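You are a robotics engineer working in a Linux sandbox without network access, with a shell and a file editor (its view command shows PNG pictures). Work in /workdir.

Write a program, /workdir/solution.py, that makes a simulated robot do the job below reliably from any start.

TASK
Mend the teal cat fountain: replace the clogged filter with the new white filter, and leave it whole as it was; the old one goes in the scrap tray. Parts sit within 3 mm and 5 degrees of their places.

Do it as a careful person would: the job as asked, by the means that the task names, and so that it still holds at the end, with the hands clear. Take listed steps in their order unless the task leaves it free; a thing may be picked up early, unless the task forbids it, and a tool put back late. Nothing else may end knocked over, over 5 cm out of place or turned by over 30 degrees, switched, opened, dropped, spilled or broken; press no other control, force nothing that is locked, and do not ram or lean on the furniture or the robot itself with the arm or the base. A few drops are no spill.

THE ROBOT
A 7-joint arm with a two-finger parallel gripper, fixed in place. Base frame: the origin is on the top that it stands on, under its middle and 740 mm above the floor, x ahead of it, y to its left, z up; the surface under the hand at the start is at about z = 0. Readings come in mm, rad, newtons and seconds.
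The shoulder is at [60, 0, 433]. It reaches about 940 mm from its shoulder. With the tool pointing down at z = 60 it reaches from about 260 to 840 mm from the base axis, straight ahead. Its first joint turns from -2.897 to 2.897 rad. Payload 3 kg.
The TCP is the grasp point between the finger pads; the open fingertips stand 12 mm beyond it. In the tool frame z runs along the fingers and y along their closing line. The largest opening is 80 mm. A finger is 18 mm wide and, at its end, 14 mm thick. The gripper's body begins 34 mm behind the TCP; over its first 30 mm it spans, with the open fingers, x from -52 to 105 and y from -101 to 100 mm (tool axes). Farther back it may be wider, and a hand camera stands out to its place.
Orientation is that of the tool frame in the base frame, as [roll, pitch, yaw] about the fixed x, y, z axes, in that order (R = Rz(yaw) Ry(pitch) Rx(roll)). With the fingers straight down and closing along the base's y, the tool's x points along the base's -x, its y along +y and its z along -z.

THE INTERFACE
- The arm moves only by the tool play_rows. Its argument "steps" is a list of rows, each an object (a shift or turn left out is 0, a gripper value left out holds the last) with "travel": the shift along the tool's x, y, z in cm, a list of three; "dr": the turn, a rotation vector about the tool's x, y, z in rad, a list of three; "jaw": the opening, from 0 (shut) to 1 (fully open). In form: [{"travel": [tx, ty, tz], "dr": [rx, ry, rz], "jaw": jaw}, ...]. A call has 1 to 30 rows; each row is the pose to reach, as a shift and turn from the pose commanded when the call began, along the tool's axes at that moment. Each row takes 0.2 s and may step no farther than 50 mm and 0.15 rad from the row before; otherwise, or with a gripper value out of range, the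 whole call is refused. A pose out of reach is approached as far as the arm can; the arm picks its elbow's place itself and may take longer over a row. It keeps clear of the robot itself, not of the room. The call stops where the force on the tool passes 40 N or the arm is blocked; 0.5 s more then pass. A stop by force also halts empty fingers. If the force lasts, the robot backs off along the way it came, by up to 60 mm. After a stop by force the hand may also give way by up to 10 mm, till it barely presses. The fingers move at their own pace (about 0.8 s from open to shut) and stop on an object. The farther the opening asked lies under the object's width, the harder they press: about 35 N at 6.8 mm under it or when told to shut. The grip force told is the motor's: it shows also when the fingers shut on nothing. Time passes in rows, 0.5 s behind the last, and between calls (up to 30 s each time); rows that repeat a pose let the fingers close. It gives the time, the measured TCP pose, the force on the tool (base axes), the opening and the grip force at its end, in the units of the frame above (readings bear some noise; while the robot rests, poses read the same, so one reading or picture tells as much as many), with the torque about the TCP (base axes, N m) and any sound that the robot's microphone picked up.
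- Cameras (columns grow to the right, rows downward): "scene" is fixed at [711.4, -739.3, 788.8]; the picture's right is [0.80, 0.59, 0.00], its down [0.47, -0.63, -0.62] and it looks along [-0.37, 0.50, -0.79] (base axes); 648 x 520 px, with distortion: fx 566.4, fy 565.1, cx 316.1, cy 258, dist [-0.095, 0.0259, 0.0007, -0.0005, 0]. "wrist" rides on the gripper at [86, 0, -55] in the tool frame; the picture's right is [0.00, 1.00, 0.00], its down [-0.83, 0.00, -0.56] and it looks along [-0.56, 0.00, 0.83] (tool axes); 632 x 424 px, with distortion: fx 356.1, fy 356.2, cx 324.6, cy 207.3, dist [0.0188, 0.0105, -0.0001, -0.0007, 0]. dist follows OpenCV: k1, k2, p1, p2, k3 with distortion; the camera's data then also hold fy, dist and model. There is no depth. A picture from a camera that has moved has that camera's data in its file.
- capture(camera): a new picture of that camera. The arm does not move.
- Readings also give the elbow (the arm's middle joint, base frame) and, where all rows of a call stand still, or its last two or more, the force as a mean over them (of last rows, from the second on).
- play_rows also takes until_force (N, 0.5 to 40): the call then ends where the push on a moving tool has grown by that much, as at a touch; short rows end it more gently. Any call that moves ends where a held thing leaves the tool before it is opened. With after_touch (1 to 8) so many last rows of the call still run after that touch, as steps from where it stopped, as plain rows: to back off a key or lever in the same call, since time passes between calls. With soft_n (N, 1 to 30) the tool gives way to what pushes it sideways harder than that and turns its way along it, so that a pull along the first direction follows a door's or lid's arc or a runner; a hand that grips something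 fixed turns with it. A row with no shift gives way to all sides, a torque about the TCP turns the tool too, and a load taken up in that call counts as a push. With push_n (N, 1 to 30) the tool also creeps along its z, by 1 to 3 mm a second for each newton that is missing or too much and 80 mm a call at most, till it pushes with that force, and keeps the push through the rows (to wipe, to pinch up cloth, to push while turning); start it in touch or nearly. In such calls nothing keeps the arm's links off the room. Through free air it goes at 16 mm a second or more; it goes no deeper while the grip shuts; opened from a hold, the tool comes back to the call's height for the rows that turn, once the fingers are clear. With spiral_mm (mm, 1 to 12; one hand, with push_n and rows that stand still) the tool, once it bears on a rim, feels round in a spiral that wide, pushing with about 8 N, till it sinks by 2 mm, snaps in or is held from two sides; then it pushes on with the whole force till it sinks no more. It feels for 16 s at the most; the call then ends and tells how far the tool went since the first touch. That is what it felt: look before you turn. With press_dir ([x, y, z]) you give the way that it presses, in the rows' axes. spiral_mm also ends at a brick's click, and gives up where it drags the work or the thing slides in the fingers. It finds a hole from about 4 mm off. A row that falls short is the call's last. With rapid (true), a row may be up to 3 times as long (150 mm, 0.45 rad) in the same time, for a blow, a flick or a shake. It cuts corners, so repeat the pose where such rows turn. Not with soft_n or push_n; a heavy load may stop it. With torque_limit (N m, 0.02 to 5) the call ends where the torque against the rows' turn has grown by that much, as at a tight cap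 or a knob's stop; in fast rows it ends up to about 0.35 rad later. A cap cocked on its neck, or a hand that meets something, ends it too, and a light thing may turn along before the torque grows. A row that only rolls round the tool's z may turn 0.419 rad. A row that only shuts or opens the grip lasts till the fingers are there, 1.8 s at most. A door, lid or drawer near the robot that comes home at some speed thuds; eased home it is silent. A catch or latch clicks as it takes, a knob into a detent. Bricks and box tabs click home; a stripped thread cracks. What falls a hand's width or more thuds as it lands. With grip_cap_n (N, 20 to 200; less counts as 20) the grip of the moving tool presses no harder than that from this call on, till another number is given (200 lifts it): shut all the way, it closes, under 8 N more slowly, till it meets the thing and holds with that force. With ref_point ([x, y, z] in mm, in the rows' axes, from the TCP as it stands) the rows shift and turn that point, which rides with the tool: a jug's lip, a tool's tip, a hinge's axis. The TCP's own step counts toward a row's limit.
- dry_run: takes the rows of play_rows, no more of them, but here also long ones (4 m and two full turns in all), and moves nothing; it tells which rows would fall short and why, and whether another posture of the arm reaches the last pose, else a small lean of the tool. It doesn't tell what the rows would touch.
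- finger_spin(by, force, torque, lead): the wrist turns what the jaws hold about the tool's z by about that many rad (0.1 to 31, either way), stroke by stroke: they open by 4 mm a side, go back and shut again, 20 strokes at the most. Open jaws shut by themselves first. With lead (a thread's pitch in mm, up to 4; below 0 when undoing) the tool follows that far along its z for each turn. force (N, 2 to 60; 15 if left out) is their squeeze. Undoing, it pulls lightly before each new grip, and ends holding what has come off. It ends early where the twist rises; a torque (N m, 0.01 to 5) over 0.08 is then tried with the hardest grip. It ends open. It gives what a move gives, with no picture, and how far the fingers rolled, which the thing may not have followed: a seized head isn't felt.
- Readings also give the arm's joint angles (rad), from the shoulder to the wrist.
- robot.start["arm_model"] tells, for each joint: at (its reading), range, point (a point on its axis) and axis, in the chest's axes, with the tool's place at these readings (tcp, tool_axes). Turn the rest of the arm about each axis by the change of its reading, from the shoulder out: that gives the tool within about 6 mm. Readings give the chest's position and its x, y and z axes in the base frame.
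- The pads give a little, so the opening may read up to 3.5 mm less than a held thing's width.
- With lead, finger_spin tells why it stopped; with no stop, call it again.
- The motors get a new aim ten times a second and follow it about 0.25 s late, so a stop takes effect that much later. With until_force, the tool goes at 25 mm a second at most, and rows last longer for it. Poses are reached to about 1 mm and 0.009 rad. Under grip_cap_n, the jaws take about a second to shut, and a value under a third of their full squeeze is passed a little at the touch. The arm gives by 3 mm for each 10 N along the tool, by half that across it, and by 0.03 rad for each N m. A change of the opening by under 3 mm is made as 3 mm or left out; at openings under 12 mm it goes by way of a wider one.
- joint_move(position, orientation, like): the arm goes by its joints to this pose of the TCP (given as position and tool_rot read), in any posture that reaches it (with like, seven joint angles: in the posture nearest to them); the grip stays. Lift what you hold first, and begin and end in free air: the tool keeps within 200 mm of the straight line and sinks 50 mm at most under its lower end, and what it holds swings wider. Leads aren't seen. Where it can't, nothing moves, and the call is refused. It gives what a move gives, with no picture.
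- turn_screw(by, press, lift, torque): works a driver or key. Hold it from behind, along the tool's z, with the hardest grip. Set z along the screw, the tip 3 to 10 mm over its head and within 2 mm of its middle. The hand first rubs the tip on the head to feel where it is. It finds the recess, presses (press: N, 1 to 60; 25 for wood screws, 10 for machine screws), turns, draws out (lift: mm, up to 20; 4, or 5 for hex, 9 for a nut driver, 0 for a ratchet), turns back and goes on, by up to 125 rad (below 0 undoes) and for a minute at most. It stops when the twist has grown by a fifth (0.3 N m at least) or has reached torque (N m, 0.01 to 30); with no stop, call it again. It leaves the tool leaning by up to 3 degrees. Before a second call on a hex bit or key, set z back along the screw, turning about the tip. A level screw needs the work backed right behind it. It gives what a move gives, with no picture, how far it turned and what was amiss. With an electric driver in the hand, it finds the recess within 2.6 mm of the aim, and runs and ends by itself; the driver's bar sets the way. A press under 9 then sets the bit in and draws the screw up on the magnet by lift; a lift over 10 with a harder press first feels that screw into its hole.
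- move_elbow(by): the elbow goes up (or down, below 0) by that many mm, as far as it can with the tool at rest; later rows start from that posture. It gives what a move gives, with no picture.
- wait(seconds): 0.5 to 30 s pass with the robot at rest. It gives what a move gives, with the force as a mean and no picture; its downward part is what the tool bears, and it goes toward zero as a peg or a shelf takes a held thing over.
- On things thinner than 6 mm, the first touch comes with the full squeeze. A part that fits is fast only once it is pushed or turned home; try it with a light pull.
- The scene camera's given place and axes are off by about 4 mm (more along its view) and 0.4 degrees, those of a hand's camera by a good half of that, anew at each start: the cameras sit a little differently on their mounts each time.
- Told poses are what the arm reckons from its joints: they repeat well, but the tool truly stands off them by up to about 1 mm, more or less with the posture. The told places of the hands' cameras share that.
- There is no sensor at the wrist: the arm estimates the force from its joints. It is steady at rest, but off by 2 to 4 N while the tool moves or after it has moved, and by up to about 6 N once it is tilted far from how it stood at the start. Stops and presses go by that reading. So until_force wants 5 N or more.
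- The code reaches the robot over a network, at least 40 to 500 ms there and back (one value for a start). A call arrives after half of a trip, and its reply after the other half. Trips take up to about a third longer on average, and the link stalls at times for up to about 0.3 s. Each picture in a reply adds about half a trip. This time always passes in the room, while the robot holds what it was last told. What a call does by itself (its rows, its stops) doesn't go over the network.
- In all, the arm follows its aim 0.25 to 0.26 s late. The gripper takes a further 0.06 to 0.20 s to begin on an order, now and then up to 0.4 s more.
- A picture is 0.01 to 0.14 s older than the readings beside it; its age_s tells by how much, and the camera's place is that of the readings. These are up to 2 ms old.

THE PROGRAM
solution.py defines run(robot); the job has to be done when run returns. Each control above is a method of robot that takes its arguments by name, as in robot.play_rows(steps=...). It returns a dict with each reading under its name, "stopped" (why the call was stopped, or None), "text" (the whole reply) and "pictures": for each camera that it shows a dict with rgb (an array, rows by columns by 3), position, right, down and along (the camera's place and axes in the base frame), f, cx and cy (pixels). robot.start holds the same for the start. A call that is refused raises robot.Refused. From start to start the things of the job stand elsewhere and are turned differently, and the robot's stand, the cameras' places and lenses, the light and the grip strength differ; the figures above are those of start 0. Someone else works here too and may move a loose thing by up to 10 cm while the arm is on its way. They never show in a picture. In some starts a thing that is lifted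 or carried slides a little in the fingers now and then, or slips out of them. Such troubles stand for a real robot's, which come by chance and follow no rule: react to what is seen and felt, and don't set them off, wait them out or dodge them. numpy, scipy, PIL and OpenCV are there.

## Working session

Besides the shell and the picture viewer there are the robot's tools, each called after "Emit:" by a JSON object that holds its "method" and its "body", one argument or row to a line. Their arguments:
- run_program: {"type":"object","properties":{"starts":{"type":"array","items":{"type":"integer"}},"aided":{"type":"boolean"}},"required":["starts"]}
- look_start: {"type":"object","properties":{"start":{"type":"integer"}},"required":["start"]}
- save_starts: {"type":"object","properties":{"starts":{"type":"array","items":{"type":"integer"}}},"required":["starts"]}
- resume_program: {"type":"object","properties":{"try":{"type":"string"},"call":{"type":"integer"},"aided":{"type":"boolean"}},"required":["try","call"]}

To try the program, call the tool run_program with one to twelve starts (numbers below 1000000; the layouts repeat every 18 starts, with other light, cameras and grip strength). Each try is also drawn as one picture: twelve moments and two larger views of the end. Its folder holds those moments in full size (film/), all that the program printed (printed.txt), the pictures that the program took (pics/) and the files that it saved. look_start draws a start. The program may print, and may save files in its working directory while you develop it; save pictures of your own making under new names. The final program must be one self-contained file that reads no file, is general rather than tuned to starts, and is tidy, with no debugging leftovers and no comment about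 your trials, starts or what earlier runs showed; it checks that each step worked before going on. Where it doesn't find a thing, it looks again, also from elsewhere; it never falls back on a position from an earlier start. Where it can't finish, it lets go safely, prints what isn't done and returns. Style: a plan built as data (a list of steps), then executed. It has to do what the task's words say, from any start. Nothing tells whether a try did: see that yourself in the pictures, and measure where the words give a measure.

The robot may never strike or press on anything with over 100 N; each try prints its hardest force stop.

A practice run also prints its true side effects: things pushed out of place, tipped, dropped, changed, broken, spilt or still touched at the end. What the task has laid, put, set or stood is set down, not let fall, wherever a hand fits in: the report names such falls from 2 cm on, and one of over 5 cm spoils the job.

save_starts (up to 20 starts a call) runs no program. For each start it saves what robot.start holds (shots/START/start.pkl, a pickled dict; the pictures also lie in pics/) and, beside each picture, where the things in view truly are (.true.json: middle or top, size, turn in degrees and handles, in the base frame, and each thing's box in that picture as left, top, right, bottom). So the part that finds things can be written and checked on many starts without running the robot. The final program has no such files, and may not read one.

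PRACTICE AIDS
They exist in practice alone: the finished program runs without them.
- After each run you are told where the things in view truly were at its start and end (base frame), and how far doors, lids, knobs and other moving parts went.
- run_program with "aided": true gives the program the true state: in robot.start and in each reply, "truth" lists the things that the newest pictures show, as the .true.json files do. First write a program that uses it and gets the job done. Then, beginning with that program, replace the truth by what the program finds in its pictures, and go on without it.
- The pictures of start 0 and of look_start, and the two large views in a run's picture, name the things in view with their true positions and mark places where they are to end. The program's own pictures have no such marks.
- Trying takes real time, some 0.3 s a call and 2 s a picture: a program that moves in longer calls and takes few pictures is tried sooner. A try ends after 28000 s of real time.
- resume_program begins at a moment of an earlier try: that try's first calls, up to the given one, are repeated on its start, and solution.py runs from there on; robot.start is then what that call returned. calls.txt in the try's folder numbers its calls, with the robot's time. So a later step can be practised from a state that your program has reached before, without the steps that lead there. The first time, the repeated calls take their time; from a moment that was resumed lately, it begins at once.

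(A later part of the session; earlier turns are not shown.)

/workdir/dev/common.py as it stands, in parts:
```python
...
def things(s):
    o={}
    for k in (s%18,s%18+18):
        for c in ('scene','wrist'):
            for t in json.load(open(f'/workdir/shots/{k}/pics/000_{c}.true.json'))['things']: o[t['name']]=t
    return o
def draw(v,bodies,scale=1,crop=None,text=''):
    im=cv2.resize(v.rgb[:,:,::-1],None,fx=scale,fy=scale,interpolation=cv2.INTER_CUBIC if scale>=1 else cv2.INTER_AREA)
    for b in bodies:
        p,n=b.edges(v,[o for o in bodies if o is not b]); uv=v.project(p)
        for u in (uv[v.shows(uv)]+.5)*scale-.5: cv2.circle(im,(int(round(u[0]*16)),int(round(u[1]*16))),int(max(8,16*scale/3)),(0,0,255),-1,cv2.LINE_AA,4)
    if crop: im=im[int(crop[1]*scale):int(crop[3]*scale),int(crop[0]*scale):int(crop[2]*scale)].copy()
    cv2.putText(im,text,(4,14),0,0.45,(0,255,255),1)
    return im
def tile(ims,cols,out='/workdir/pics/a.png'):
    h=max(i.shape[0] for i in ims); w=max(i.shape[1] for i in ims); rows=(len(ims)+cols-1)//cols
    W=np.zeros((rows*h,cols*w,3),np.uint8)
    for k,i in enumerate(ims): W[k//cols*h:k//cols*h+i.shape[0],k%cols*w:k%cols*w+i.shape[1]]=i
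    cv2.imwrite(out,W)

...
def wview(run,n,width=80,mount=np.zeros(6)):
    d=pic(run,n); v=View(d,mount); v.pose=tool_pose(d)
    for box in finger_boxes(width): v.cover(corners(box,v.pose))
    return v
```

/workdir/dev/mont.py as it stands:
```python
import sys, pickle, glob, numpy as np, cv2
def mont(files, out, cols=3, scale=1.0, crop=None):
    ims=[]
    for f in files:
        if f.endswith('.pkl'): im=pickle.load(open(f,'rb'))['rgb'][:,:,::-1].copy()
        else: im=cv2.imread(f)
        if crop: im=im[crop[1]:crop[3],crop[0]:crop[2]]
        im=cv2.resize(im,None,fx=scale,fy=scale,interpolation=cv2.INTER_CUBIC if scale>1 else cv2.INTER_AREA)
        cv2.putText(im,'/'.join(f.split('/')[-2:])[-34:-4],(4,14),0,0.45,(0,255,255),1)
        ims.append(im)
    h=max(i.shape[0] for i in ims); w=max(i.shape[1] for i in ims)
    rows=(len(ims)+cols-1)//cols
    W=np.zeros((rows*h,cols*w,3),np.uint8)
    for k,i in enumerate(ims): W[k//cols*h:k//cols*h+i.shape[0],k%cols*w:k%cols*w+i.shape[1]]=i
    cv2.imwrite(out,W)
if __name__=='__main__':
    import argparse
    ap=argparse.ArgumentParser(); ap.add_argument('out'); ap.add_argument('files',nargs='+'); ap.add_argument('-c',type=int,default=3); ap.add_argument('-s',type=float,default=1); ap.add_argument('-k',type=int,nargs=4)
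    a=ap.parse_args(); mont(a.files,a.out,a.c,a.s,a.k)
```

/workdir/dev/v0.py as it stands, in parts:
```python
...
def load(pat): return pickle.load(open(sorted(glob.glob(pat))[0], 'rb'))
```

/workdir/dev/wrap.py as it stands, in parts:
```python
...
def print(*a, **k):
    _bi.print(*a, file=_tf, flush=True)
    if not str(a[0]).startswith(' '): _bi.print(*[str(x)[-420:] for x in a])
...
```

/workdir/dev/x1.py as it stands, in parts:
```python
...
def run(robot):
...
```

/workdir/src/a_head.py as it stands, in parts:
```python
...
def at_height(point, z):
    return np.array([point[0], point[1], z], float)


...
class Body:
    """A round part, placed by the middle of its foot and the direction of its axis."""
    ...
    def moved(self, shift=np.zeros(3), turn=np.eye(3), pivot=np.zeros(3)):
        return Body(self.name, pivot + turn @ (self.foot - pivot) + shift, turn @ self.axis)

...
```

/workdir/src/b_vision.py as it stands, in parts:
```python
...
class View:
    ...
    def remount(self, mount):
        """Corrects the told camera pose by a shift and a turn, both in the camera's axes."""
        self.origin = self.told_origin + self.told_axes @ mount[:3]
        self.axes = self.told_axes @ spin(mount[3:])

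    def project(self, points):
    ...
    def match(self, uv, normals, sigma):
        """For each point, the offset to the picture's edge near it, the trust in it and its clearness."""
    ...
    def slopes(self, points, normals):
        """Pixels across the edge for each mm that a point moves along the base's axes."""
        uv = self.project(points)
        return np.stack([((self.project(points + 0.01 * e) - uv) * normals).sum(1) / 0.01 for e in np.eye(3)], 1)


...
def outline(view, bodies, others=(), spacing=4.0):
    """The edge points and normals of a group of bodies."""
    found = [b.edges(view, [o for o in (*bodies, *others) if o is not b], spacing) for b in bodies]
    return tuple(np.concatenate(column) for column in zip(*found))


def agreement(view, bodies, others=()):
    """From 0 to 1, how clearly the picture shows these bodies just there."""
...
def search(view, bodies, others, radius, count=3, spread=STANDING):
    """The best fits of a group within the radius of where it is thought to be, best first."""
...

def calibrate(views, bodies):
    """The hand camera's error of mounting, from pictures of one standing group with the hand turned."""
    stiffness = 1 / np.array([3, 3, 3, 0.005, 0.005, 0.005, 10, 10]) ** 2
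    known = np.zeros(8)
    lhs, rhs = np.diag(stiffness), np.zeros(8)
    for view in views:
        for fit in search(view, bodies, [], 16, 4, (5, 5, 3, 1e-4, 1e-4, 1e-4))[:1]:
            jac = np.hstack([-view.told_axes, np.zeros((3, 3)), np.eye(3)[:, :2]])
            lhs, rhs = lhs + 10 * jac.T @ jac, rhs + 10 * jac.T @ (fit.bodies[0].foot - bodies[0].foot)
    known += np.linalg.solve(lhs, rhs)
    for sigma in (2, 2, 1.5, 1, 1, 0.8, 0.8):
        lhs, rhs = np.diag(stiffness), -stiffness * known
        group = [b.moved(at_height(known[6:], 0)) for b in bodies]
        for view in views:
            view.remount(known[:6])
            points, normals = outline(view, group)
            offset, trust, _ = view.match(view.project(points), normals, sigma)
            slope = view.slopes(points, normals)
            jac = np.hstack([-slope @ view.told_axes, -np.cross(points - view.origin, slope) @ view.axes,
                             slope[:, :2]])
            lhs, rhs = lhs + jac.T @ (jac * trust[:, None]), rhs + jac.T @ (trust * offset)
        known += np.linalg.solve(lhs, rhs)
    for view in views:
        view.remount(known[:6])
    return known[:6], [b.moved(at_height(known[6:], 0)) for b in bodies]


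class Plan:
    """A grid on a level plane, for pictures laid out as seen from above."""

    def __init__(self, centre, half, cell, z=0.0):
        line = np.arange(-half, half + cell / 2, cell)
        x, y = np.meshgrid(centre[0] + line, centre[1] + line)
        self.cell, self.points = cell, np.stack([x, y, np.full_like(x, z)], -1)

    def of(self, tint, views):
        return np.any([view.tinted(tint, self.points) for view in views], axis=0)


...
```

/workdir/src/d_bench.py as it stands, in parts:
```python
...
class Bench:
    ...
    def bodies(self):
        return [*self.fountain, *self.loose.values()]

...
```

```bash
cd /workdir && grep -n -E "t1(3[0-9]|4[0-9]|5[0-9]|6[0-9]) " runs/014_start10/printed.txt | cut -c1-220; sed -n 1,5p runs/014_start10/calls.txt | cut -c1-300; cat dev/lib0.py | head -60; python dev/mont.py pics/a.png runs/014_start10/film/00_0s.png runs/014_start10/film/01_26s.png runs/014_start10/film/06_134s.png runs/014_start10/film/07_166s.png -c 2 -s 2 -k 300 0 620 240
```

```text
102:  #64 t131  n11 {'until_force': 6.0} p [265.3, 347.5, 36.7] rot [-3.14, -0.0, -2.1] q [ 1.2  0.7  0.   2.5  0.8 -0.  -0.7] F [-0.9  0.5  1.6] w 70.2  
103:  #65 t133  n2  p [265.3, 347.7, 35.6] rot [-3.14, -0.0, -2.1] q [ 1.2  0.7  0.   2.5  0.8 -0.  -0.7] F [-1.9  0.6  1.4] w 45.1  
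104:  #66 t134  n4  p [265.3, 347.3, 115.9] rot [-3.14, -0.0, -2.1] q [ 1.5  0.4 -0.3  2.6  0.7  0.2 -0.5] F [-0.3  0.1  1.8] w 45.1  
105:  #67 t140  n22  p [189.7, 754.8, 100.2] rot [-3.14, 0.01, -0.79] q [ 1.5  1.2 -0.1  1.1  0.1  0.9 -1. ] F [ 1.  -1.4  1.5] w 45.1  
106:  #68 t141  n1  p [189.6, 754.5, 99.4] rot [-3.14, 0.01, -0.79] q [ 1.5  1.2 -0.1  1.1  0.1  0.9 -1. ] F [ 1.  -1.4  1.6] w 45.1  
110:  #70 t146  n17 {'until_force': 6} p [194.3, 751.3, 32.6] rot [3.14, 0.0, -0.79] q [ 1.5  1.4 -0.1  0.9  0.2  0.9 -1. ] F [-0.4 -0.8  2.3] w 45.1 stopped in row 17: touch {'the forearm leant on something, up to 7 N':
112:  #71 t147  n2  p [194.4, 750.4, 32.7] rot [3.14, 0.0, -0.79] q [ 1.5  1.4 -0.1  0.9  0.2  0.9 -1. ] F [-0.5 -1.2  0.6] w 59.0  
113:  #72 t149  n3  p [194.3, 750.2, 82.1] rot [3.14, 0.0, -0.79] q [ 1.5  1.2 -0.1  1.1  0.2  0.9 -1. ] F [-0.8 -1.  -0.2] w 59.0  
116:  #74 t154  n22  p [350.6, 636.6, 77.5] rot [3.14, 0.0, -2.1] q [ 1.4  1.  -0.4  1.5  0.5  0.7 -0.2] F [1.2 0.1 1.2] w 70.1  
119:  #76 t158  n12 {'until_force': 6.0} p [355.4, 634.8, 27.9] rot [3.14, 0.0, -2.1] q [ 1.4  1.2 -0.3  1.4  0.5  0.7 -0.2] F [ 0.5 -1.5  0.8] w 70.1  
120:  #77 t160  n2  p [355.3, 634.9, 28.2] rot [3.14, 0.0, -2.1] q [ 1.4  1.2 -0.3  1.4  0.5  0.7 -0.2] F [ 0.4 -1.3  1.1] w 46.2  
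121:  #78 t162  n3  p [355.6, 634.6, 58.2] rot [3.14, 0.0, -2.1] q [ 1.4  1.1 -0.3  1.4  0.5  0.7 -0.2] F [-0.9 -1.7  1.3] w 46.2  
122:  #79 t166  n16  p [265.3, 348.0, 116.1] rot [3.14, 0.0, -2.1] q [ 1.4  0.4 -0.3  2.6  0.7  0.2 -0.5] F [ 1.  -1.2  0.7] w 46.2  
1 2.3 s play_rows
2 8.9 s play_rows
3 11.3 s play_rows
4 11.6 s capture
5 13.5 s play_rows
import numpy as np, cv2, pickle, time
from scipy.spatial.transform import Rotation as Rot

def down(yaw):
    """tool pointing down, camera looking along the heading yaw"""
    c, s = np.cos(yaw), np.sin(yaw)
    return np.array([[-c, -s, 0], [-s, c, 0], [0, 0, -1.0]])

class Arm:
    def __init__(self, robot):
        self.robot = robot; self.r = robot.start; self.log = []; self.n = 0
    @property
    def p(self): return np.array(self.r['position'], float)
    @property
    def R(self): return Rot.from_euler('xyz', self.r['tool_rot']).as_matrix()
    def show(self, tag):
        r = self.r
        print(tag, 't', r['time'], 'p', r['position'], 'rot', r['tool_rot'], 'F', r['ft_force'], 'T', r['ft_torque'], 'w', r['width'], 'g', r['grip_force'], 'stop', r['stopped'], list(r.get('pictures', {})))
    def go(self, p=None, R=None, jaw=None, step=40., hold=1, tag='', **kw):
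        p0, R0 = self.p, self.R
        p = p0 if p is None else np.array(p, float); R = R0 if R is None else R
        d = R0.T @ (p - p0); w = Rot.from_matrix(R0.T @ R).as_rotvec()
        n = int(min(30 - hold, max(1, np.ceil(np.linalg.norm(d) / step), np.ceil(np.linalg.norm(w) / 0.14))))
        rows = [dict(travel=list(d * k / n / 10), dr=list(w * k / n)) for k in range(1, n + 1)]
        rows += [dict(rows[-1]) for _ in range(hold)]
        if jaw is not None: rows[0]['jaw'] = jaw
        self.r = self.robot.play_rows(steps=rows, **kw)
        self.show(tag + ' ->' + str(np.round(p, 1)))
        return self.r
    def grip(self, mm, **kw):
        self.r = self.robot.play_rows(steps=[dict(jaw=mm / 80.)] * 3, **kw)
        self.show('grip %.0f' % mm)
    def shot(self, name, cam='wrist'):
        r = self.robot.capture(camera=cam)
        d = dict(r['pictures'][cam]); d['truth'] = r.get('truth'); d['tcp'] = self.p; d['R'] = self.R; d['width'] = self.r['width']; d['name'] = name
        pickle.dump(d, open('%03d_%s.pkl' % (self.n, name), 'wb')); self.n += 1
        return r
def truth(r, name):
    t = r['truth']
    if isinstance(t, dict): t = t['things']
    for x in t:
        if x['name'] == name: return x

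class Chain:
    def __init__(self, start):
        m = start['arm_model']
        A = np.array(start['chest axes']).T; o = np.array(start['chest position'])
        self.at = np.array(m['at']); self.range = np.array(m['range'])
        self.pts = np.array(m['point']) @ A.T + o; self.axes = np.array(m['axis']) @ A.T
        self.axes /= np.linalg.norm(self.axes, axis=1)[:, None]
        self.tcp = A @ np.array(m['tcp']) + o
        self.tool = Rot.from_matrix(A @ np.array(m['tool_axes']).T).as_matrix()
    def fk(self, q):
        R, t = np.eye(3), np.zeros(3); pts, axes = [], []
        for p, a, d in zip(self.pts, self.axes, np.array(q) - self.at):
            pts.append(R @ p + t); axes.append(R @ a)
            Q = Rot.from_rotvec(a * d).as_matrix()
            t = t + R @ (p - Q @ p); R = R @ Q
        return R @ self.tcp + t, R @ self.tool, np.array(pts), np.array(axes)
    def upright(self, p, R):
```

View /workdir/pics/a.png

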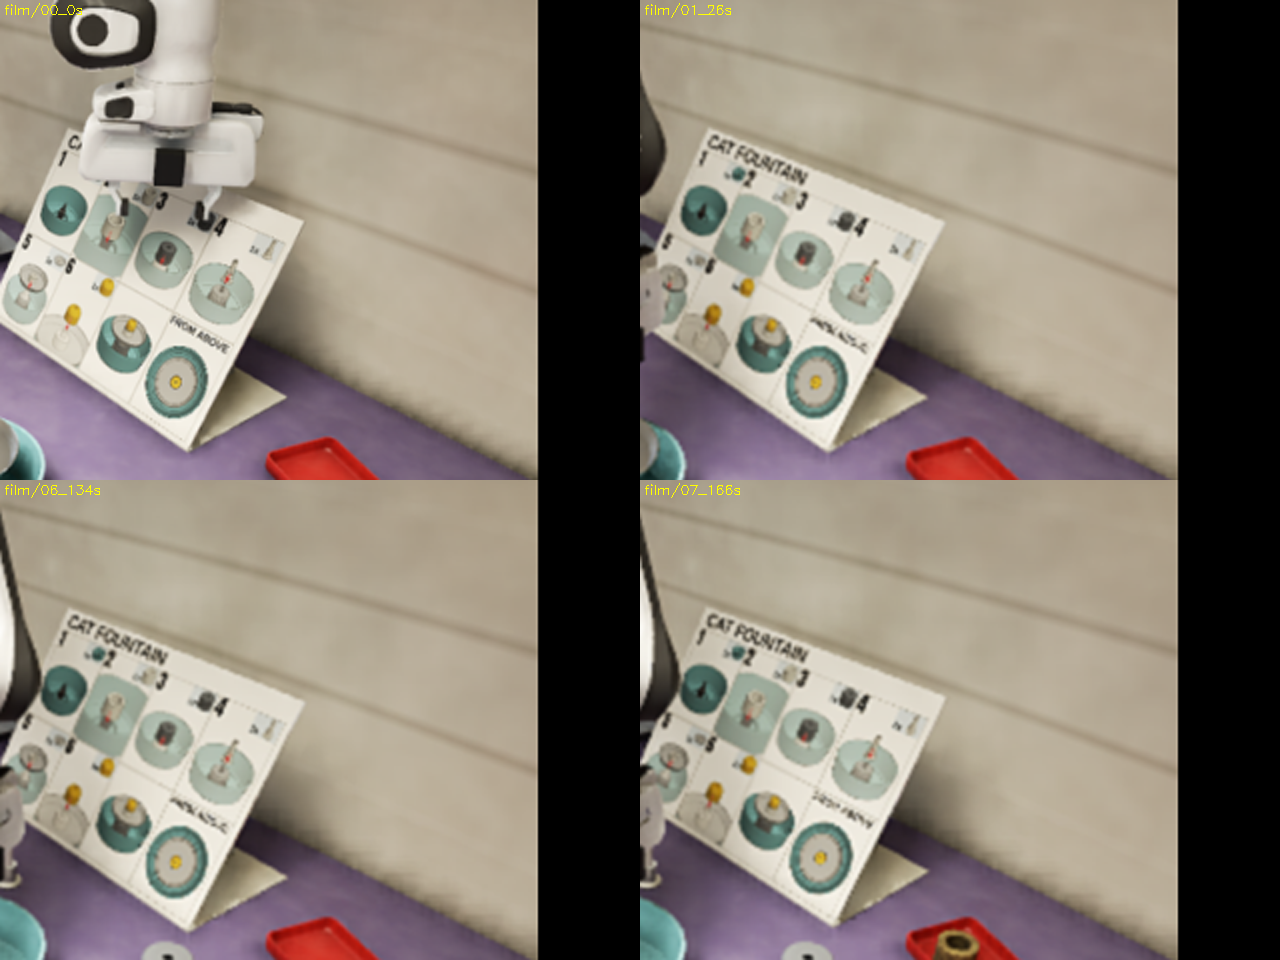

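```bash
cd /workdir && grep -H -o -E "#[0-9]+ t[0-9]+ .*leant.*" runs/*/printed.txt runs/*/trace.txt 2>/dev/null| cut -c1-420; sed -n 60,100p dev/lib0.py; cat > /tmp/m.py <<'E'
import pickle
for s in (0,10):
    d=pickle.load(open(f'/workdir/shots/{s}/start.pkl','rb'))
    print({k:v for k,v in d.items() if k not in ('pictures','text')})
E
python /tmp/m.py
```

```text
runs/014_start10/printed.txt:#70 t146  n17 {'until_force': 6} p [194.3, 751.3, 32.6] rot [3.14, 0.0, -0.79] q [ 1.5  1.4 -0.1  0.9  0.2  0.9 -1. ] F [-0.4 -0.8  2.3] w 45.1 stopped in row 17: touch {'the forearm leant on something, up to 7 N': ''}
    def upright(self, p, R):
        from scipy.optimize import least_squares
        b = np.arctan2(p[1], p[0]); yaw = np.arctan2(-R[1, 0], -R[0, 0])
        j7 = (b - yaw + 0.785 + np.pi) % (2 * np.pi) - np.pi - 0.785
        def full(x): return np.array([b, x[0], 0, x[1], 0, np.pi - x[0] - x[1], j7])
        s = least_squares(lambda x: self.fk(full(x))[0] - p, [0.3, 2.2])
        return full(s.x), np.linalg.norm(s.fun)
{'stopped': None, 'time': 0.0, 'position': [400.4, -339.2, 318.1], 'tool_rot': [3.141, 0.0, 3.141], 'ft_force': [0.0, 0.0, 0.0], 'ft_torque': [0.0, 0.0, 0.0], 'width': 80.1, 'grip_force': 0.1, 'joint angles': [-0.78, -0.035, -0.002, 2.431, 0.0, 0.744, -0.784], 'elbow': [111.0, -51.0, 752.0], 'chest position': [-0.0, -0.0, 432.8], 'chest axes': [[1.0, -0.0002, 0.0], [0.0002, 1.0, 0.0], [0.0, 0.0, 1.0]], 'arm_model': {'at': [-0.78069, -0.03438, -0.00262, 2.43159, -0.00035, 0.74421, -0.78278], 'range': [[-2.86234, 2.86234], [-1.72788, 1.72788], [-2.86234, 2.86234], [0.10472, 3.03687], [-2.86234, 2.86234], [-0.57596, 3.12414], [-3.64774, 2.07694]], 'point': [[60.0, 0.0, 0.0], [60.0, 0.0, 0.0], [52.3, 7.6, 315.8], [110.7, -50.5, 318.7], [338.1, -276.9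, 92.2], [338.1, -276.9, 92.2], [400.5, -339.0, -14.8]], 'axis': [[0.0, 0.0, 1.0], [0.7037, 0.7105, 0.0], [-0.0244, 0.0242, 0.9994], [0.7055, 0.7087, 0.0001], [0.4802, -0.478, -0.7355], [0.7053, 0.7089, -0.0002], [0.0, -0.0003, -1.0]], 'slides': [False, False, False, False, False, False, False], 'tcp': [400.5, -339.0, -114.8], 'tool_axes': [[-1.0, 0.0001, 0.0], [0.0001, 1.0, -0.0003], [0.0, -0.0003, -1.0]]}}
{'stopped': None, 'time': 0.0, 'position': [3.8, 558.5, 257.4], 'tool_rot': [3.141, 0.0, 3.142], 'ft_force': [0.0, 0.0, 0.0], 'ft_torque': [0.0, 0.0, 0.0], 'width': 80.0, 'grip_force': 0.1, 'joint angles': [2.135, 0.323, -0.464, 2.173, 0.227, 0.689, 1.513], 'elbow': [0.2, 163.9, 709.1], 'chest position': [-0.1, -0.0, 432.9], 'chest axes': [[1.0, 0.0, 0.0], [0.0, 1.0, 0.0], [0.0, 0.0, 1.0]], 'arm_model': {'at': [2.13419, 0.32306, -0.46496, 2.17346, 0.22689, 0.68941, 1.5139], 'range': [[-2.86234, 2.86234], [-1.72788, 1.72788], [-2.86234, 2.86234], [0.10472, 3.03687], [-2.86234, 2.86234], [-0.57596, 3.12414], [-3.64774, 2.07694]], 'point': [[60.0, 0.0, 0.0], [60.0, 0.0, 0.0], [6.4, 84.8, 299.7], [0.3, 163.7, 276.3], [-1.0, 470.7, 31.3], [-1.0, 470.7, 31.3], [3.9, 558.6, -75.7]], 'axis': [[0.0, 0.0, 1.0], [-0.8454, -0.5341, 0.0], [-0.1696, 0.2684, 0.9483], [-0.9828, -0.1179, -0.1424], [0.0355, 0.6355, -0.7713], [-0.9984, 0.0567, 0.0008], [-0.0008, 0.0006, -1.0]], 'slides': [False, False, False, False, False, False, False], 'tcp': [3.8, 558.7, -175.7], 'tool_axes': [[-1.0, -0.0001, 0.0008], [-0.0001, 1.0, 0.0006], [-0.0008, 0.0006, -1.0]]}}
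```

```bash
cd /workdir && cat dev/x4.py; cat runs/021_start10/printed.txt | cut -c1-400 | head -30; grep -A3 -m3 "r20 basin.*\[0\.2" runs/014_start2/printed.txt | cut -c1-200; cat > /tmp/t.py <<'E'
from common import *
v=wview('014_start2',136)
b=[Body(n,np.array([274.,327,0])+UP*KINDS[n].seat) for n in ('basin','clogged filter','pump cover')]
f=search(v,b,[],20,3,(5,5,3,1e-4,1e-4,1e-4))
print(v.grain,[(x.score,x.bodies[0].foot) for x in f])
for k in f[0].bodies: print(k.name,agreement(v,[k],[o for o in f[0].bodies if o is not k]))
tile([draw(v,f[0].bodies,2)],1)
E
PYTHONPATH=$PYTHONPATH:dev python /tmp/t.py
```

```text
def run(robot):
    arm = Arm(_Rec(robot)); A = arm.aim.axes; c = np.array([293.0, 361.6, 0])
    def at(p, z, op=None): arm.follow(line(arm.aim, Pose(at_height(p, z), A)), op)
    for name, z, op, spot, zs in (('spout', 111, 55, (401, 216), 14), ('dish', 90.8, 57, (528, 306), 16), ('riser', 89, 37, (150, 250), 42), ('cover', 36, 80, (300, 180), 29)):
        at(c, z + 40, op); arm.feel(arm.aim, Pose(at_height(c, z), A), op); arm.heard = ''; arm.grip(0)
        print(name, 'grip', arm.heard, arm.width)
        z0 = arm.pose.position[2]; f0 = arm.reading['ft_force'][2]; fs = []
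        for k in range(10 * (name != 'dish')):
            arm.play([dict(travel=[0, 0, -0.08])] * 3); fs.append(round(f0 - arm.reading['ft_force'][2], 1))
            if arm.heard or arm.pose.position[2] - z0 > 2.5: break
        print(name, fs, arm.heard, arm.pose.position[2] - z0)
        if name != 'dish' and 'pop' not in arm.heard: return
        arm.aim = Pose(arm.pose.position, A)
        at(c, 160); at(spot, 160); at(spot, zs + 5); arm.feel(arm.aim, Pose(at_height(spot, zs - 4), A)); arm.grip(op); at(spot, 160); at(c, 160)
{'stopped': None, 'would fall short': 'row 2 (row 2: joint 4 at its end (1 is at the shoulder); short by 760.0 mm and 0.0 rad; another posture of the arm reaches the last pose)', 'truth': [{'name': 'cat fountain basin', 'centre': [265.0, 348.0, 32.0], 'size': [184.0, 184.0, 63.0], 'yaw': -3.0, 'tilt': 0, 'foot_top_z': [0.0, 63.0]}, {'name': 'white filter', 'centre': [265.0, 348.0, 23.0], 'size': [
{'stopped': None, 'every row is in reach': '', 'truth': [{'name': 'cat fountain basin', 'centre': [265.0, 348.0, 32.0], 'size': [184.0, 184.0, 63.0], 'yaw': -3.0, 'tilt': 0, 'foot_top_z': [0.0, 63.0]}, {'name': 'white filter', 'centre': [265.0, 348.0, 23.0], 'size': [45.0, 45.0, 32.0], 'yaw': -43.0, 'tilt': 0, 'foot_top_z': [7.0, 39.0]}, {'name': 'drinking dish', 'centre': [266.0, 348.0, 85.0], 's
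near 268.3 [265.1, 348.4, 125.4] [-3.141, 0.002, -2.094] [-1.1, 0.2, -1.0] 30.7 None 
spiral 271.9 [265.3, 347.5, 109.9] [3.142, 0.01, -2.095] [-1.7, -1.9, 0.6] 30.7 snap stopped in row 1: it sank and bears again, or is held from two sides; the commanded pose is now the measured one
{'mean force': [-0.89, -2.76, 6.66], "joints allow a turn about the tool's z of": [2.967, -4.538], 'the tool went since the first touch': [0.1, -1.0, -10.0], 'heard': 'snap', 'stopped in row 1': 'it sank and bears again, or is held from two sides; the commanded pose is now the measured one'}
still 272.9 [265.4, 347.4, 109.9] [3.14, 0.01, -2.095] [-1.7, -1.5, 0.2] 30.7 None 
up 274.1 [265.2, 347.4, 109.9] [3.14, 0.01, -2.095] [-0.4, -0.7, -9.7] 30.6 None 
up 275.3 [265.5, 347.9, 116.0] [3.142, 0.01, -2.095] [-1.4, -1.8, 0.3] 30.6 pop 
up 276.5 [265.7, 348.0, 119.1] [3.141, 0.011, -2.093] [0.3, -1.3, -0.9] 30.6 None 
[{'name': 'fountain spout', 'centre': [265.0, 348.0, 118.0], 'size': [32.0, 32.0, 24.0], 'yaw': -2.0, 'tilt': 0, 'foot_top_z': [106.0, 130.0]}]
    search r20 basin [275. 324.  -0.] tilt 0.0 col 0.76 [0.29, 0.28, 0.28] 0.3s
    search r130 basin [275. 324.  -0.] tilt 0.0 col 0.76 [0.29, 0.15, 0.14] 2.0s
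  #72 t190  n9  p [275.9, 327.2, 239.9] rot [3.14, -0.0, -2.16] q [ 0.1 -0.1  1.   2.7  0.2  0.5 -0.2] F [-0.9 -0.4  0.5] w 80.1  
  #73 pic wrist
--
    search r20 basin [275.4 324.   -0.3] tilt 0.0 col 0.76 [0.29, 0.28, 0.25] 0.3s
    search r130 basin [274.4 323.6  -0.1] tilt 0.0 col 0.76 [0.28, 0.17, 0.15] 2.1s
  #76 t201  n9  p [276.5, 325.3, 239.7] rot [3.14, 0.0, -2.15] q [ 0.  -0.1  1.   2.8  0.2  0.5 -0.2] F [-1.3 -0.8  0.8] w 80.1  
  #77 pic wrist
--
    search r20 basin [274.9 323.9  -0.2] tilt 0.0 col 0.76 [0.29, 0.28, 0.25] 0.3s
    search r130 basin [273.8 323.8   0.1] tilt 0.0 col 0.76 [0.28, 0.12, 0.12] 2.0s
  #80 t213  n9  p [277.0, 325.0, 240.2] rot [3.14, 0.0, -2.15] q [-0.  -0.1  1.   2.8  0.3  0.5 -0.2] F [-0.7 -0.2  0.1] w 80.1  
  #81 pic wrist
0.045563600957393646 [(0.3117513889925678, array([271.22, 325.38,  -1.61])), (0.24849613464531173, array([270.1 , 325.01,  -0.98])), (0.19358902010899778, array([269.29, 323.52,  -0.24]))]
basin 0.2548145040312488
clogged filter 0.0
pump cover 0.43737725616700834
```

View /workdir/pics/a.png

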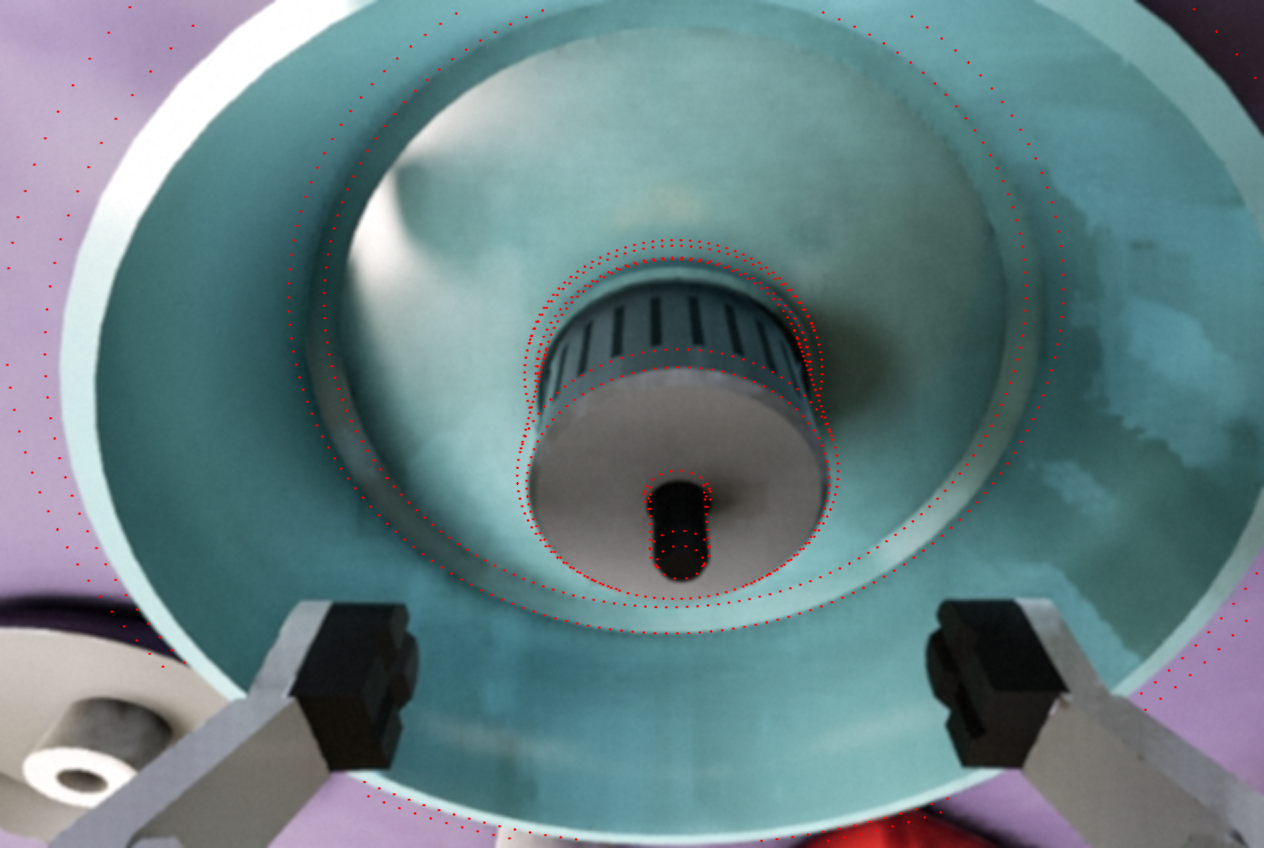

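```bash
cd /workdir && grep -B12 -m1 "calibrate" runs/014_start2/printed.txt | cut -c1-200; ls runs/014_start2/pics | grep png | head -8; cat > /tmp/t.py <<'E'
from common import *
import re
ns=sorted(int(os.path.basename(f)[:3]) for f in glob.glob('/workdir/runs/014_start2/pics/*wrist.png'))
print(ns[:6])
vs=[wview('014_start2',n) for n in ns[1:4]]
b=[Body(n,np.array([274.,327,0])+UP*KINDS[n].seat) for n in WHOLE]
m,bb=calibrate(vs,b); print(m[:3],np.degrees(m[3:]),bb[0].foot,[agreement(v,bb) for v in vs])
v=wview('014_start2',136,80,m)
b=[Body(n,np.array([274.,327,0])+UP*KINDS[n].seat) for n in ('basin','clogged filter','pump cover')]
f=search(v,b,[],20,3)
print(v.grain,[(x.score,x.bodies[0].foot) for x in f])
E
PYTHONPATH=$PYTHONPATH:dev python /tmp/t.py; grep -h "calibrate" runs/01[4-9]*/printed.txt runs/01[4-9]*/trace.txt
```

```text
  #1 t2  n2  p [472.2, 250.8, 347.2] rot [-3.14, -0.0, 3.14] q [ 0.5 -0.1  0.   2.4  0.   0.8  0.5] F [-0.1 -0.1 -0.2] w 80.1  
    search r800 basin [281.3 325.9  -0.1] tilt 0.0 col 0.59 [0.6, 0.13, 0.13] 1.1s
  #2 t8  n17  p [280.4, 325.8, 184.4] rot [-3.14, -0.0, 3.14] q [ 0.6  0.1  0.3  2.7 -0.1  0.3  1.1] F [-1.  -1.6  2.9] w 80.1  
  #3 pic wrist
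    search r20 basin [274.9 330.7  -1.6] tilt 0.0 col 0.15 [0.38, 0.37, 0.26] 0.4s
  #4 t11  n3  p [281.3, 326.0, 184.6] rot [-3.14, -0.0, -3.05] q [ 0.6  0.1  0.3  2.7 -0.1  0.3  1. ] F [ 0.2 -0.8  1.9] w 80.1  
  #5 pic wrist
  #6 t17  n22  p [281.0, 326.1, 184.5] rot [-3.14, -0.0, -1.25] q [ 0.3  0.1  0.6  2.7 -0.3  0.3 -0.7] F [-0.1 -1.   0.7] w 80.1  
  #7 pic wrist
    search r16 basin [277.5 330.4  -2.1] tilt 0.0 col 0.14 [0.37, 0.37, 0.3, 0.27] 0.4s
    search r16 basin [274.6 331.5  -1.9] tilt 0.0 col 0.14 [0.39, 0.39, 0.36, 0.3] 0.4s
    search r16 basin [269.5 326.8  -2. ] tilt 0.0 col 0.26 [0.38, 0.34, 0.34, 0.33] 0.4s
    calibrate [-1.9  0.2 -3.8] [ 0.2 -5.6 -3.7] 1.5s
000_scene.png
000_wrist.png
004_wrist.png
006_wrist.png
009_wrist.png
012_wrist.png
022_wrist.png
027_wrist.png
[0, 4, 6, 9, 12, 22]
[-2.53  0.01 -4.65] [-0.11 -0.32 -0.19] [274.46 326.67   0.  ] [0.48800538360244355, 0.48444716344736527, 0.4797768638481869]
0.045563600957393646 [(0.42545054568082485, array([275.44, 326.43,  -1.62])), (0.29033091044722603, array([274.8 , 323.51,  -0.04])), (0.25339355604447994, array([273.37, 323.42,   0.09]))]
    calibrate [-0.1  0.1  0.3] [1.1 1.  0.7] 1.6s
    calibrate [-1.4 -1.6 -3.2] [0.2 0.9 0.8] 1.4s
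    calibrate [0.8 1.3 5.2] [ 1.3  0.3 -0.8] 1.5s
    calibrate [-0.3  1.9  2. ] [0.1 1.  0.6] 1.5s
    calibrate [-0.9 -0.4 -1.9] [-0.5  0.5  1. ] 1.5s
    calibrate [-0.2  0.3 -2.8] [1.5 2.7 1.9] 1.5s
    calibrate [1.1 0.3 1.5] [-1.1 -1.9 -1.7] 1.6s
    calibrate [-1.9  0.2 -3.8] [ 0.2 -5.6 -3.7] 1.5s
    calibrate [ 1.8 -0.4 -3.2] [-1.2  1.4 -0.3] 1.6s
    calibrate [ 1.2 -1.6 -0.5] [1.2 1.9 0.9] 1.5s
    calibrate [ 0.9 -1.3 -1.3] [ 1.5  0.8 -0.3] 1.5s
    calibrate [-0.6 -0.8 -1.3] [ 0.7 -2.  -1.2] 1.6s
    calibrate [ 0.1 -0.   0.3] [1.1 0.9 0.9] 1.5s
    calibrate [-0.8 -0.4 -1.9] [-0.6  0.1  1.6] 1.4s
    calibrate [-0.1  0.4 -2.8] [1.6 2.6 2. ] 1.4s
    calibrate [1.8 0.2 3. ] [ 2.9 -0.6 -0.8] 1.4s
    calibrate [0.2 1.9 6. ] [-0.4 -1.3 -0.8] 1.4s
    calibrate [-0.3 -0.9  3.4] [-1.4  1.6  1.3] 1.6s
    calibrate [ 1.3 -0.3 -5.6] [-2.5 -1.9 -2.7] 1.4s
    calibrate [-0.   0.1  0.3] [1.2 0.8 0.8] 1.5s
    calibrate [-0.9 -0.4 -1.9] [-0.6  0.5  1. ] 1.4s
    calibrate [-0.1  0.4 -2.7] [1.5 2.6 1.9] 1.5s
    calibrate [1.8 0.3 3.1] [ 3.  -0.5 -0.7] 1.4s
    calibrate [ 1.3 -2.6  1.4] [-0.6  1.   0.6] 1.5s
    calibrate [0.3 1.5 2.2] [-1.8  1.4  0.3] 1.5s
    calibrate [0.2 1.9 6.1] [-0.5 -1.2 -0.9] 1.6s
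    calibrate [-0.2  0.4  2.1] [-2.2  1.7  1. ] 1.5s
    calibrate [-0.6 -1.   3.2] [-1.3  1.9  1.3] 1.6s
    calibrate [-1.7 -0.2  5.2] [0.9 0.5 0.4] 1.5s
```

```bash
cd /workdir && cat > /tmp/t.py <<'E'
from common import *
for s in range(18):
    t=things(s); print(s,[(k[:9],v['size'],v['foot_top_z']) for k,v in t.items() if 'foot_top_z' in v and ('basin' in k or 'spout' in k or 'white' in k)])
vs=[wview('014_start2',n) for n in (4,6,9)]
b=[Body(n,np.array([274.,327,0])+UP*KINDS[n].seat) for n in WHOLE]
m,bb=calibrate(vs,b); print(m[:3],np.degrees(m[3:]),bb[0].foot,[agreement(v,bb) for v in vs])
tile([draw(vs[0],bb,3,(180,100,470,380))],1)
E
PYTHONPATH=$PYTHONPATH:dev python /tmp/t.py
```

```text
0 [('cat fount', [184.0, 184.0, 63.0], [0.0, 63.0]), ('white fil', [45.0, 45.0, 32.0], [0.0, 32.0]), ('fountain ', [32.0, 32.0, 24.0], [97.0, 121.0])]
1 [('cat fount', [184.0, 184.0, 63.0], [0.0, 63.0]), ('white fil', [45.0, 45.0, 32.0], [0.0, 32.0]), ('fountain ', [32.0, 32.0, 24.0], [97.0, 121.0])]
2 [('cat fount', [184.0, 184.0, 63.0], [0.0, 63.0]), ('white fil', [45.0, 45.0, 32.0], [0.0, 32.0]), ('fountain ', [32.0, 32.0, 24.0], [97.0, 121.0])]
3 [('cat fount', [184.0, 184.0, 63.0], [0.0, 63.0]), ('white fil', [45.0, 45.0, 32.0], [0.0, 32.0]), ('fountain ', [32.0, 32.0, 24.0], [97.0, 121.0])]
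4 [('cat fount', [184.0, 184.0, 63.0], [0.0, 63.0]), ('white fil', [45.0, 45.0, 32.0], [0.0, 32.0]), ('fountain ', [32.0, 32.0, 24.0], [97.0, 121.0])]
5 [('cat fount', [184.0, 184.0, 63.0], [0.0, 63.0]), ('white fil', [45.0, 45.0, 32.0], [0.0, 32.0]), ('fountain ', [32.0, 32.0, 24.0], [97.0, 121.0])]
6 [('cat fount', [184.0, 184.0, 63.0], [0.0, 63.0]), ('white fil', [45.0, 45.0, 32.0], [0.0, 32.0]), ('fountain ', [32.0, 32.0, 24.0], [97.0, 121.0])]
7 [('cat fount', [184.0, 184.0, 63.0], [0.0, 63.0]), ('white fil', [45.0, 45.0, 32.0], [0.0, 32.0]), ('fountain ', [32.0, 32.0, 24.0], [97.0, 121.0])]
8 [('cat fount', [184.0, 184.0, 63.0], [0.0, 63.0]), ('white fil', [45.0, 45.0, 32.0], [0.0, 32.0]), ('fountain ', [32.0, 32.0, 24.0], [97.0, 121.0])]
9 [('cat fount', [184.0, 184.0, 63.0], [0.0, 63.0]), ('white fil', [45.0, 45.0, 32.0], [0.0, 32.0]), ('fountain ', [32.0, 32.0, 24.0], [97.0, 121.0])]
10 [('cat fount', [184.0, 184.0, 63.0], [0.0, 63.0]), ('white fil', [45.0, 45.0, 32.0], [0.0, 32.0]), ('fountain ', [32.0, 32.0, 24.0], [97.0, 121.0])]
11 [('cat fount', [184.0, 184.0, 63.0], [0.0, 63.0]), ('white fil', [45.0, 45.0, 32.0], [0.0, 32.0]), ('fountain ', [32.0, 32.0, 24.0], [97.0, 121.0])]
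12 [('cat fount', [184.0, 184.0, 63.0], [0.0, 63.0]), ('white fil', [45.0, 45.0, 32.0], [0.0, 32.0]), ('fountain ', [32.0, 32.0, 24.0], [97.0, 121.0])]
13 [('cat fount', [184.0, 184.0, 63.0], [0.0, 63.0]), ('white fil', [45.0, 45.0, 32.0], [0.0, 32.0]), ('fountain ', [32.0, 32.0, 24.0], [97.0, 121.0])]
14 [('cat fount', [184.0, 184.0, 63.0], [0.0, 63.0]), ('white fil', [45.0, 45.0, 32.0], [0.0, 32.0]), ('fountain ', [32.0, 32.0, 24.0], [97.0, 121.0])]
15 [('cat fount', [184.0, 184.0, 63.0], [0.0, 63.0]), ('white fil', [45.0, 45.0, 32.0], [0.0, 32.0]), ('fountain ', [32.0, 32.0, 24.0], [97.0, 121.0])]
16 [('cat fount', [184.0, 184.0, 63.0], [0.0, 63.0]), ('white fil', [45.0, 45.0, 32.0], [0.0, 32.0]), ('fountain ', [32.0, 32.0, 24.0], [97.0, 121.0])]
17 [('cat fount', [184.0, 184.0, 63.0], [0.0, 63.0]), ('white fil', [45.0, 45.0, 32.0], [0.0, 32.0]), ('fountain ', [32.0, 32.0, 24.0], [97.0, 121.0])]
[-2.53  0.01 -4.65] [-0.11 -0.32 -0.19] [274.46 326.67   0.  ] [0.48800538360244355, 0.48444716344736527, 0.4797768638481869]
```

View /workdir/pics/a.png

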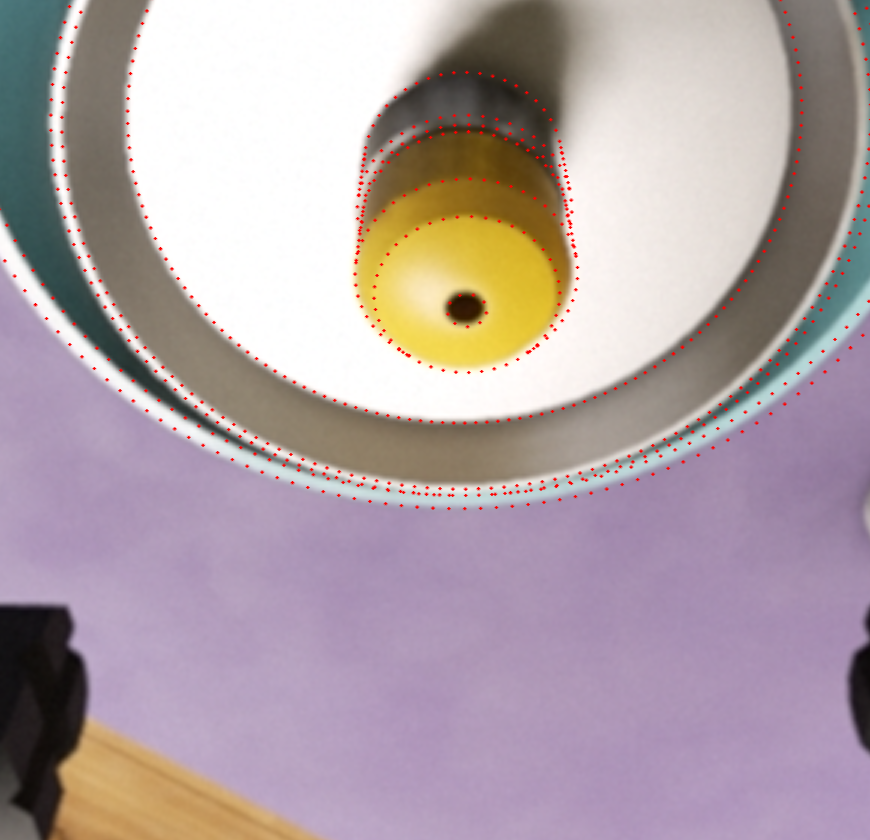

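```bash
cd /workdir && python - <<'E'
s=open('src/b_vision.py').read()
a=s.index('def calibrate'); b=s.index('class Plan')
s=s[:a]+'''def calibrate(views, bodies, depth):
    """The hand camera's error of mounting, from pictures of one standing group with the hand turned.

    Starts from the camera lying that much deeper along its view. Gives the agreement, the error and the group.
    """
    stiffness = 1 / np.array([3, 3, 5, 0.005, 0.005, 0.005, 10, 10]) ** 2
    known = depth * np.eye(8)[2]
    lhs, rhs = np.diag(stiffness), np.zeros(8)
    for view in views:
        view.remount(known[:6])
        for fit in search(view, bodies, [], 20, 4)[:1]:
            jac = np.hstack([-view.told_axes, np.zeros((3, 3)), np.eye(3)[:, :2]])
            lhs, rhs = lhs + 10 * jac.T @ jac, rhs + 10 * jac.T @ (fit.bodies[0].foot - bodies[0].foot)
    known += np.linalg.solve(lhs, rhs)
    for sigma in (2, 2, 1.5, 1, 1, 0.8, 0.8):
        lhs, rhs = np.diag(stiffness), -stiffness * known
        group = [b.moved(at_height(known[6:], 0)) for b in bodies]
        for view in views:
            view.remount(known[:6])
            points, normals = outline(view, group)
            offset, trust, _ = view.match(view.project(points), normals, sigma)
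            slope = view.slopes(points, normals)
            jac = np.hstack([-slope @ view.told_axes, -np.cross(points - view.origin, slope) @ view.axes,
                             slope[:, :2]])
            lhs, rhs = lhs + jac.T @ (jac * trust[:, None]), rhs + jac.T @ (trust * offset)
        known += np.linalg.solve(lhs, rhs)
    return min(agreement(view, group) for view in views), known[:6], group


'''+s[b:]
open('src/b_vision.py','w').write(s)
E
cat > /tmp/t.py <<'E'
from common import *
from multiprocessing import Pool
def f(run):
    s=int(run.split('start')[1])
    ns=sorted(int(os.path.basename(f)[:3]) for f in glob.glob(f'/workdir/runs/{run}/pics/*wrist.png'))
    vs=[wview(run,n) for n in ns[1:4]]
    c=things(s)['cat fountain basin']['centre']
    b=[Body(n,np.array([c[0]+3,c[1]-3,0])+UP*KINDS[n].seat) for n in WHOLE]
    out=[calibrate(vs,b,d) for d in (-9,-6,-3,0,3,6,9)]
    best=max(out,key=lambda o:o[0])
    return run,np.array([o[0] for o in out]),best[1][:3],np.degrees(best[1][3:]),best[2][0].foot[:2]-c[:2]
runs=[os.path.basename(r) for r in sorted(glob.glob('/workdir/runs/01[469]_*'))]
with Pool(4) as p:
    for r in p.imap(f,runs): print(*r)
E
nproc; OMP_NUM_THREADS=1 PYTHONPATH=$PYTHONPATH:dev python /tmp/t.py
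```

```text
2
014_start0 [0.28 0.38 0.68 0.68 0.68 0.68 0.34] [-0.05  0.09  0.3 ] [0.11 0.1  0.06] [0.34 0.34]
014_start1 [0.37 0.74 0.74 0.74 0.74 0.43 0.28] [-1.32 -1.67 -3.23] [-0.    0.08  0.06] [-0.18 -0.66]
014_start10 [0.27 0.29 0.37 0.81 0.81 0.81 0.81] [0.84 1.3  5.19] [ 0.13  0.03 -0.08] [-0.18  0.51]
014_start11 [0.26 0.47 0.73 0.73 0.73 0.73 0.4 ] [-0.34  1.92  1.99] [0.01 0.1  0.07] [ 0.5  -0.22]
014_start12 [0.42 0.78 0.78 0.78 0.78 0.42 0.3 ] [-1.68 -0.82 -2.11] [-0.1   0.3  -0.23] [-0.36 -0.18]
014_start13 [0.79 0.79 0.79 0.79 0.51 0.31 0.31] [-0.21  0.31 -2.89] [0.16 0.28 0.19] [ 0.46 -0.42]
014_start14 [0.26 0.43 0.75 0.75 0.75 0.75 0.35] [1.13 0.35 1.47] [-0.11 -0.19 -0.18] [0.35 0.65]
014_start2 [0.75 0.75 0.75 0.44 0.3  0.26 0.25] [-4.01  0.68 -7.05] [-0.05  0.25  0.14] [ 0.65 -0.55]
014_start3 [0.8  0.8  0.8  0.8  0.65 0.36 0.29] [ 1.6  -0.79 -3.46] [-0.12  0.29 -0.43] [-0.21  0.66]
014_start4 [0.27 0.72 0.74 0.74 0.74 0.74 0.37] [ 1.21 -1.63 -0.47] [0.12 0.18 0.09] [-0.37  1.  ]
014_start8 [0.32 0.72 0.72 0.72 0.72 0.71 0.35] [ 0.79 -1.1  -1.13] [ 0.16  0.12 -0.  ] [ 0.39 -0.82]
014_start9 [0.4  0.74 0.74 0.74 0.74 0.55 0.32] [-0.59 -0.83 -1.34] [ 0.07 -0.2  -0.13] [ 1.02 -0.24]
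016_start0 [0.28 0.51 0.68 0.68 0.68 0.68 0.33] [ 0.05 -0.01  0.27] [0.11 0.09 0.08] [0.29 0.38]
016_start12 [0.42 0.78 0.78 0.78 0.78 0.4  0.27] [-1.87 -0.77 -2.04] [-0.1   0.33 -0.27] [-0.32 -0.26]
016_start13 [0.79 0.79 0.79 0.79 0.49 0.3  0.3 ] [-0.09  0.43 -2.85] [0.17 0.26 0.2 ] [ 0.54 -0.33]
016_start18 [0.24 0.28 0.71 0.71 0.71 0.71 0.56] [1.81 0.23 3.02] [ 0.29 -0.06 -0.08] [-0.03  0.42]
016_start36 [0.24 0.29 0.38 0.76 0.76 0.76 0.76] [0.19 1.85 6.03] [-0.04 -0.13 -0.08] [-0.23  0.4 ]
016_start54 [0.25 0.29 0.46 0.7  0.7  0.7  0.59] [-0.31 -0.87  3.38] [-0.14  0.17  0.13] [-0.25  0.95]
016_start72 [0.76 0.76 0.76 0.63 0.39 0.28 0.29] [ 1.3  -0.34 -5.63] [-0.25 -0.19 -0.27] [0.19 0.67]
019_start0 [0.28 0.53 0.68 0.68 0.68 0.54 0.33] [-0.01  0.11  0.27] [0.12 0.09 0.08] [0.35 0.33]
019_start12 [0.37 0.77 0.77 0.77 0.77 0.34 0.28] [-1.67 -0.78 -2.09] [-0.1   0.29 -0.23] [-0.36 -0.17]
019_start13 [0.79 0.79 0.79 0.79 0.51 0.31 0.28] [-0.16  0.44 -2.84] [0.15 0.27 0.19] [ 0.61 -0.34]
019_start18 [0.24 0.27 0.54 0.71 0.71 0.71 0.7 ] [1.79 0.27 3.08] [ 0.3  -0.05 -0.07] [0.01 0.44]
019_start30 [0.24 0.31 0.78 0.78 0.78 0.78 0.77] [ 1.3  -2.63  1.45] [-0.06  0.1   0.06] [-0.32 -1.05]
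019_start31 [0.3  0.48 0.77 0.77 0.77 0.77 0.43] [0.26 1.45 2.2 ] [-0.19  0.14  0.01] [ 0.01 -0.32]
019_start36 [0.23 0.28 0.37 0.76 0.76 0.76 0.76] [0.17 1.9  6.05] [-0.05 -0.12 -0.09] [-0.19  0.4 ]
019_start48 [0.26 0.42 0.71 0.71 0.71 0.71 0.38] [-0.17  0.44  2.1 ] [-0.22  0.17  0.1 ] [0.35 0.03]
019_start54 [0.25 0.29 0.45 0.67 0.67 0.67 0.53] [-0.62 -0.99  3.2 ] [-0.13  0.19  0.13] [-0.6  0.8]
019_start66 [0.25 0.27 0.35 0.77 0.77 0.77 0.77] [-1.72 -0.15  5.18] [0.09 0.05 0.04] [ 0.2  -0.55]
```

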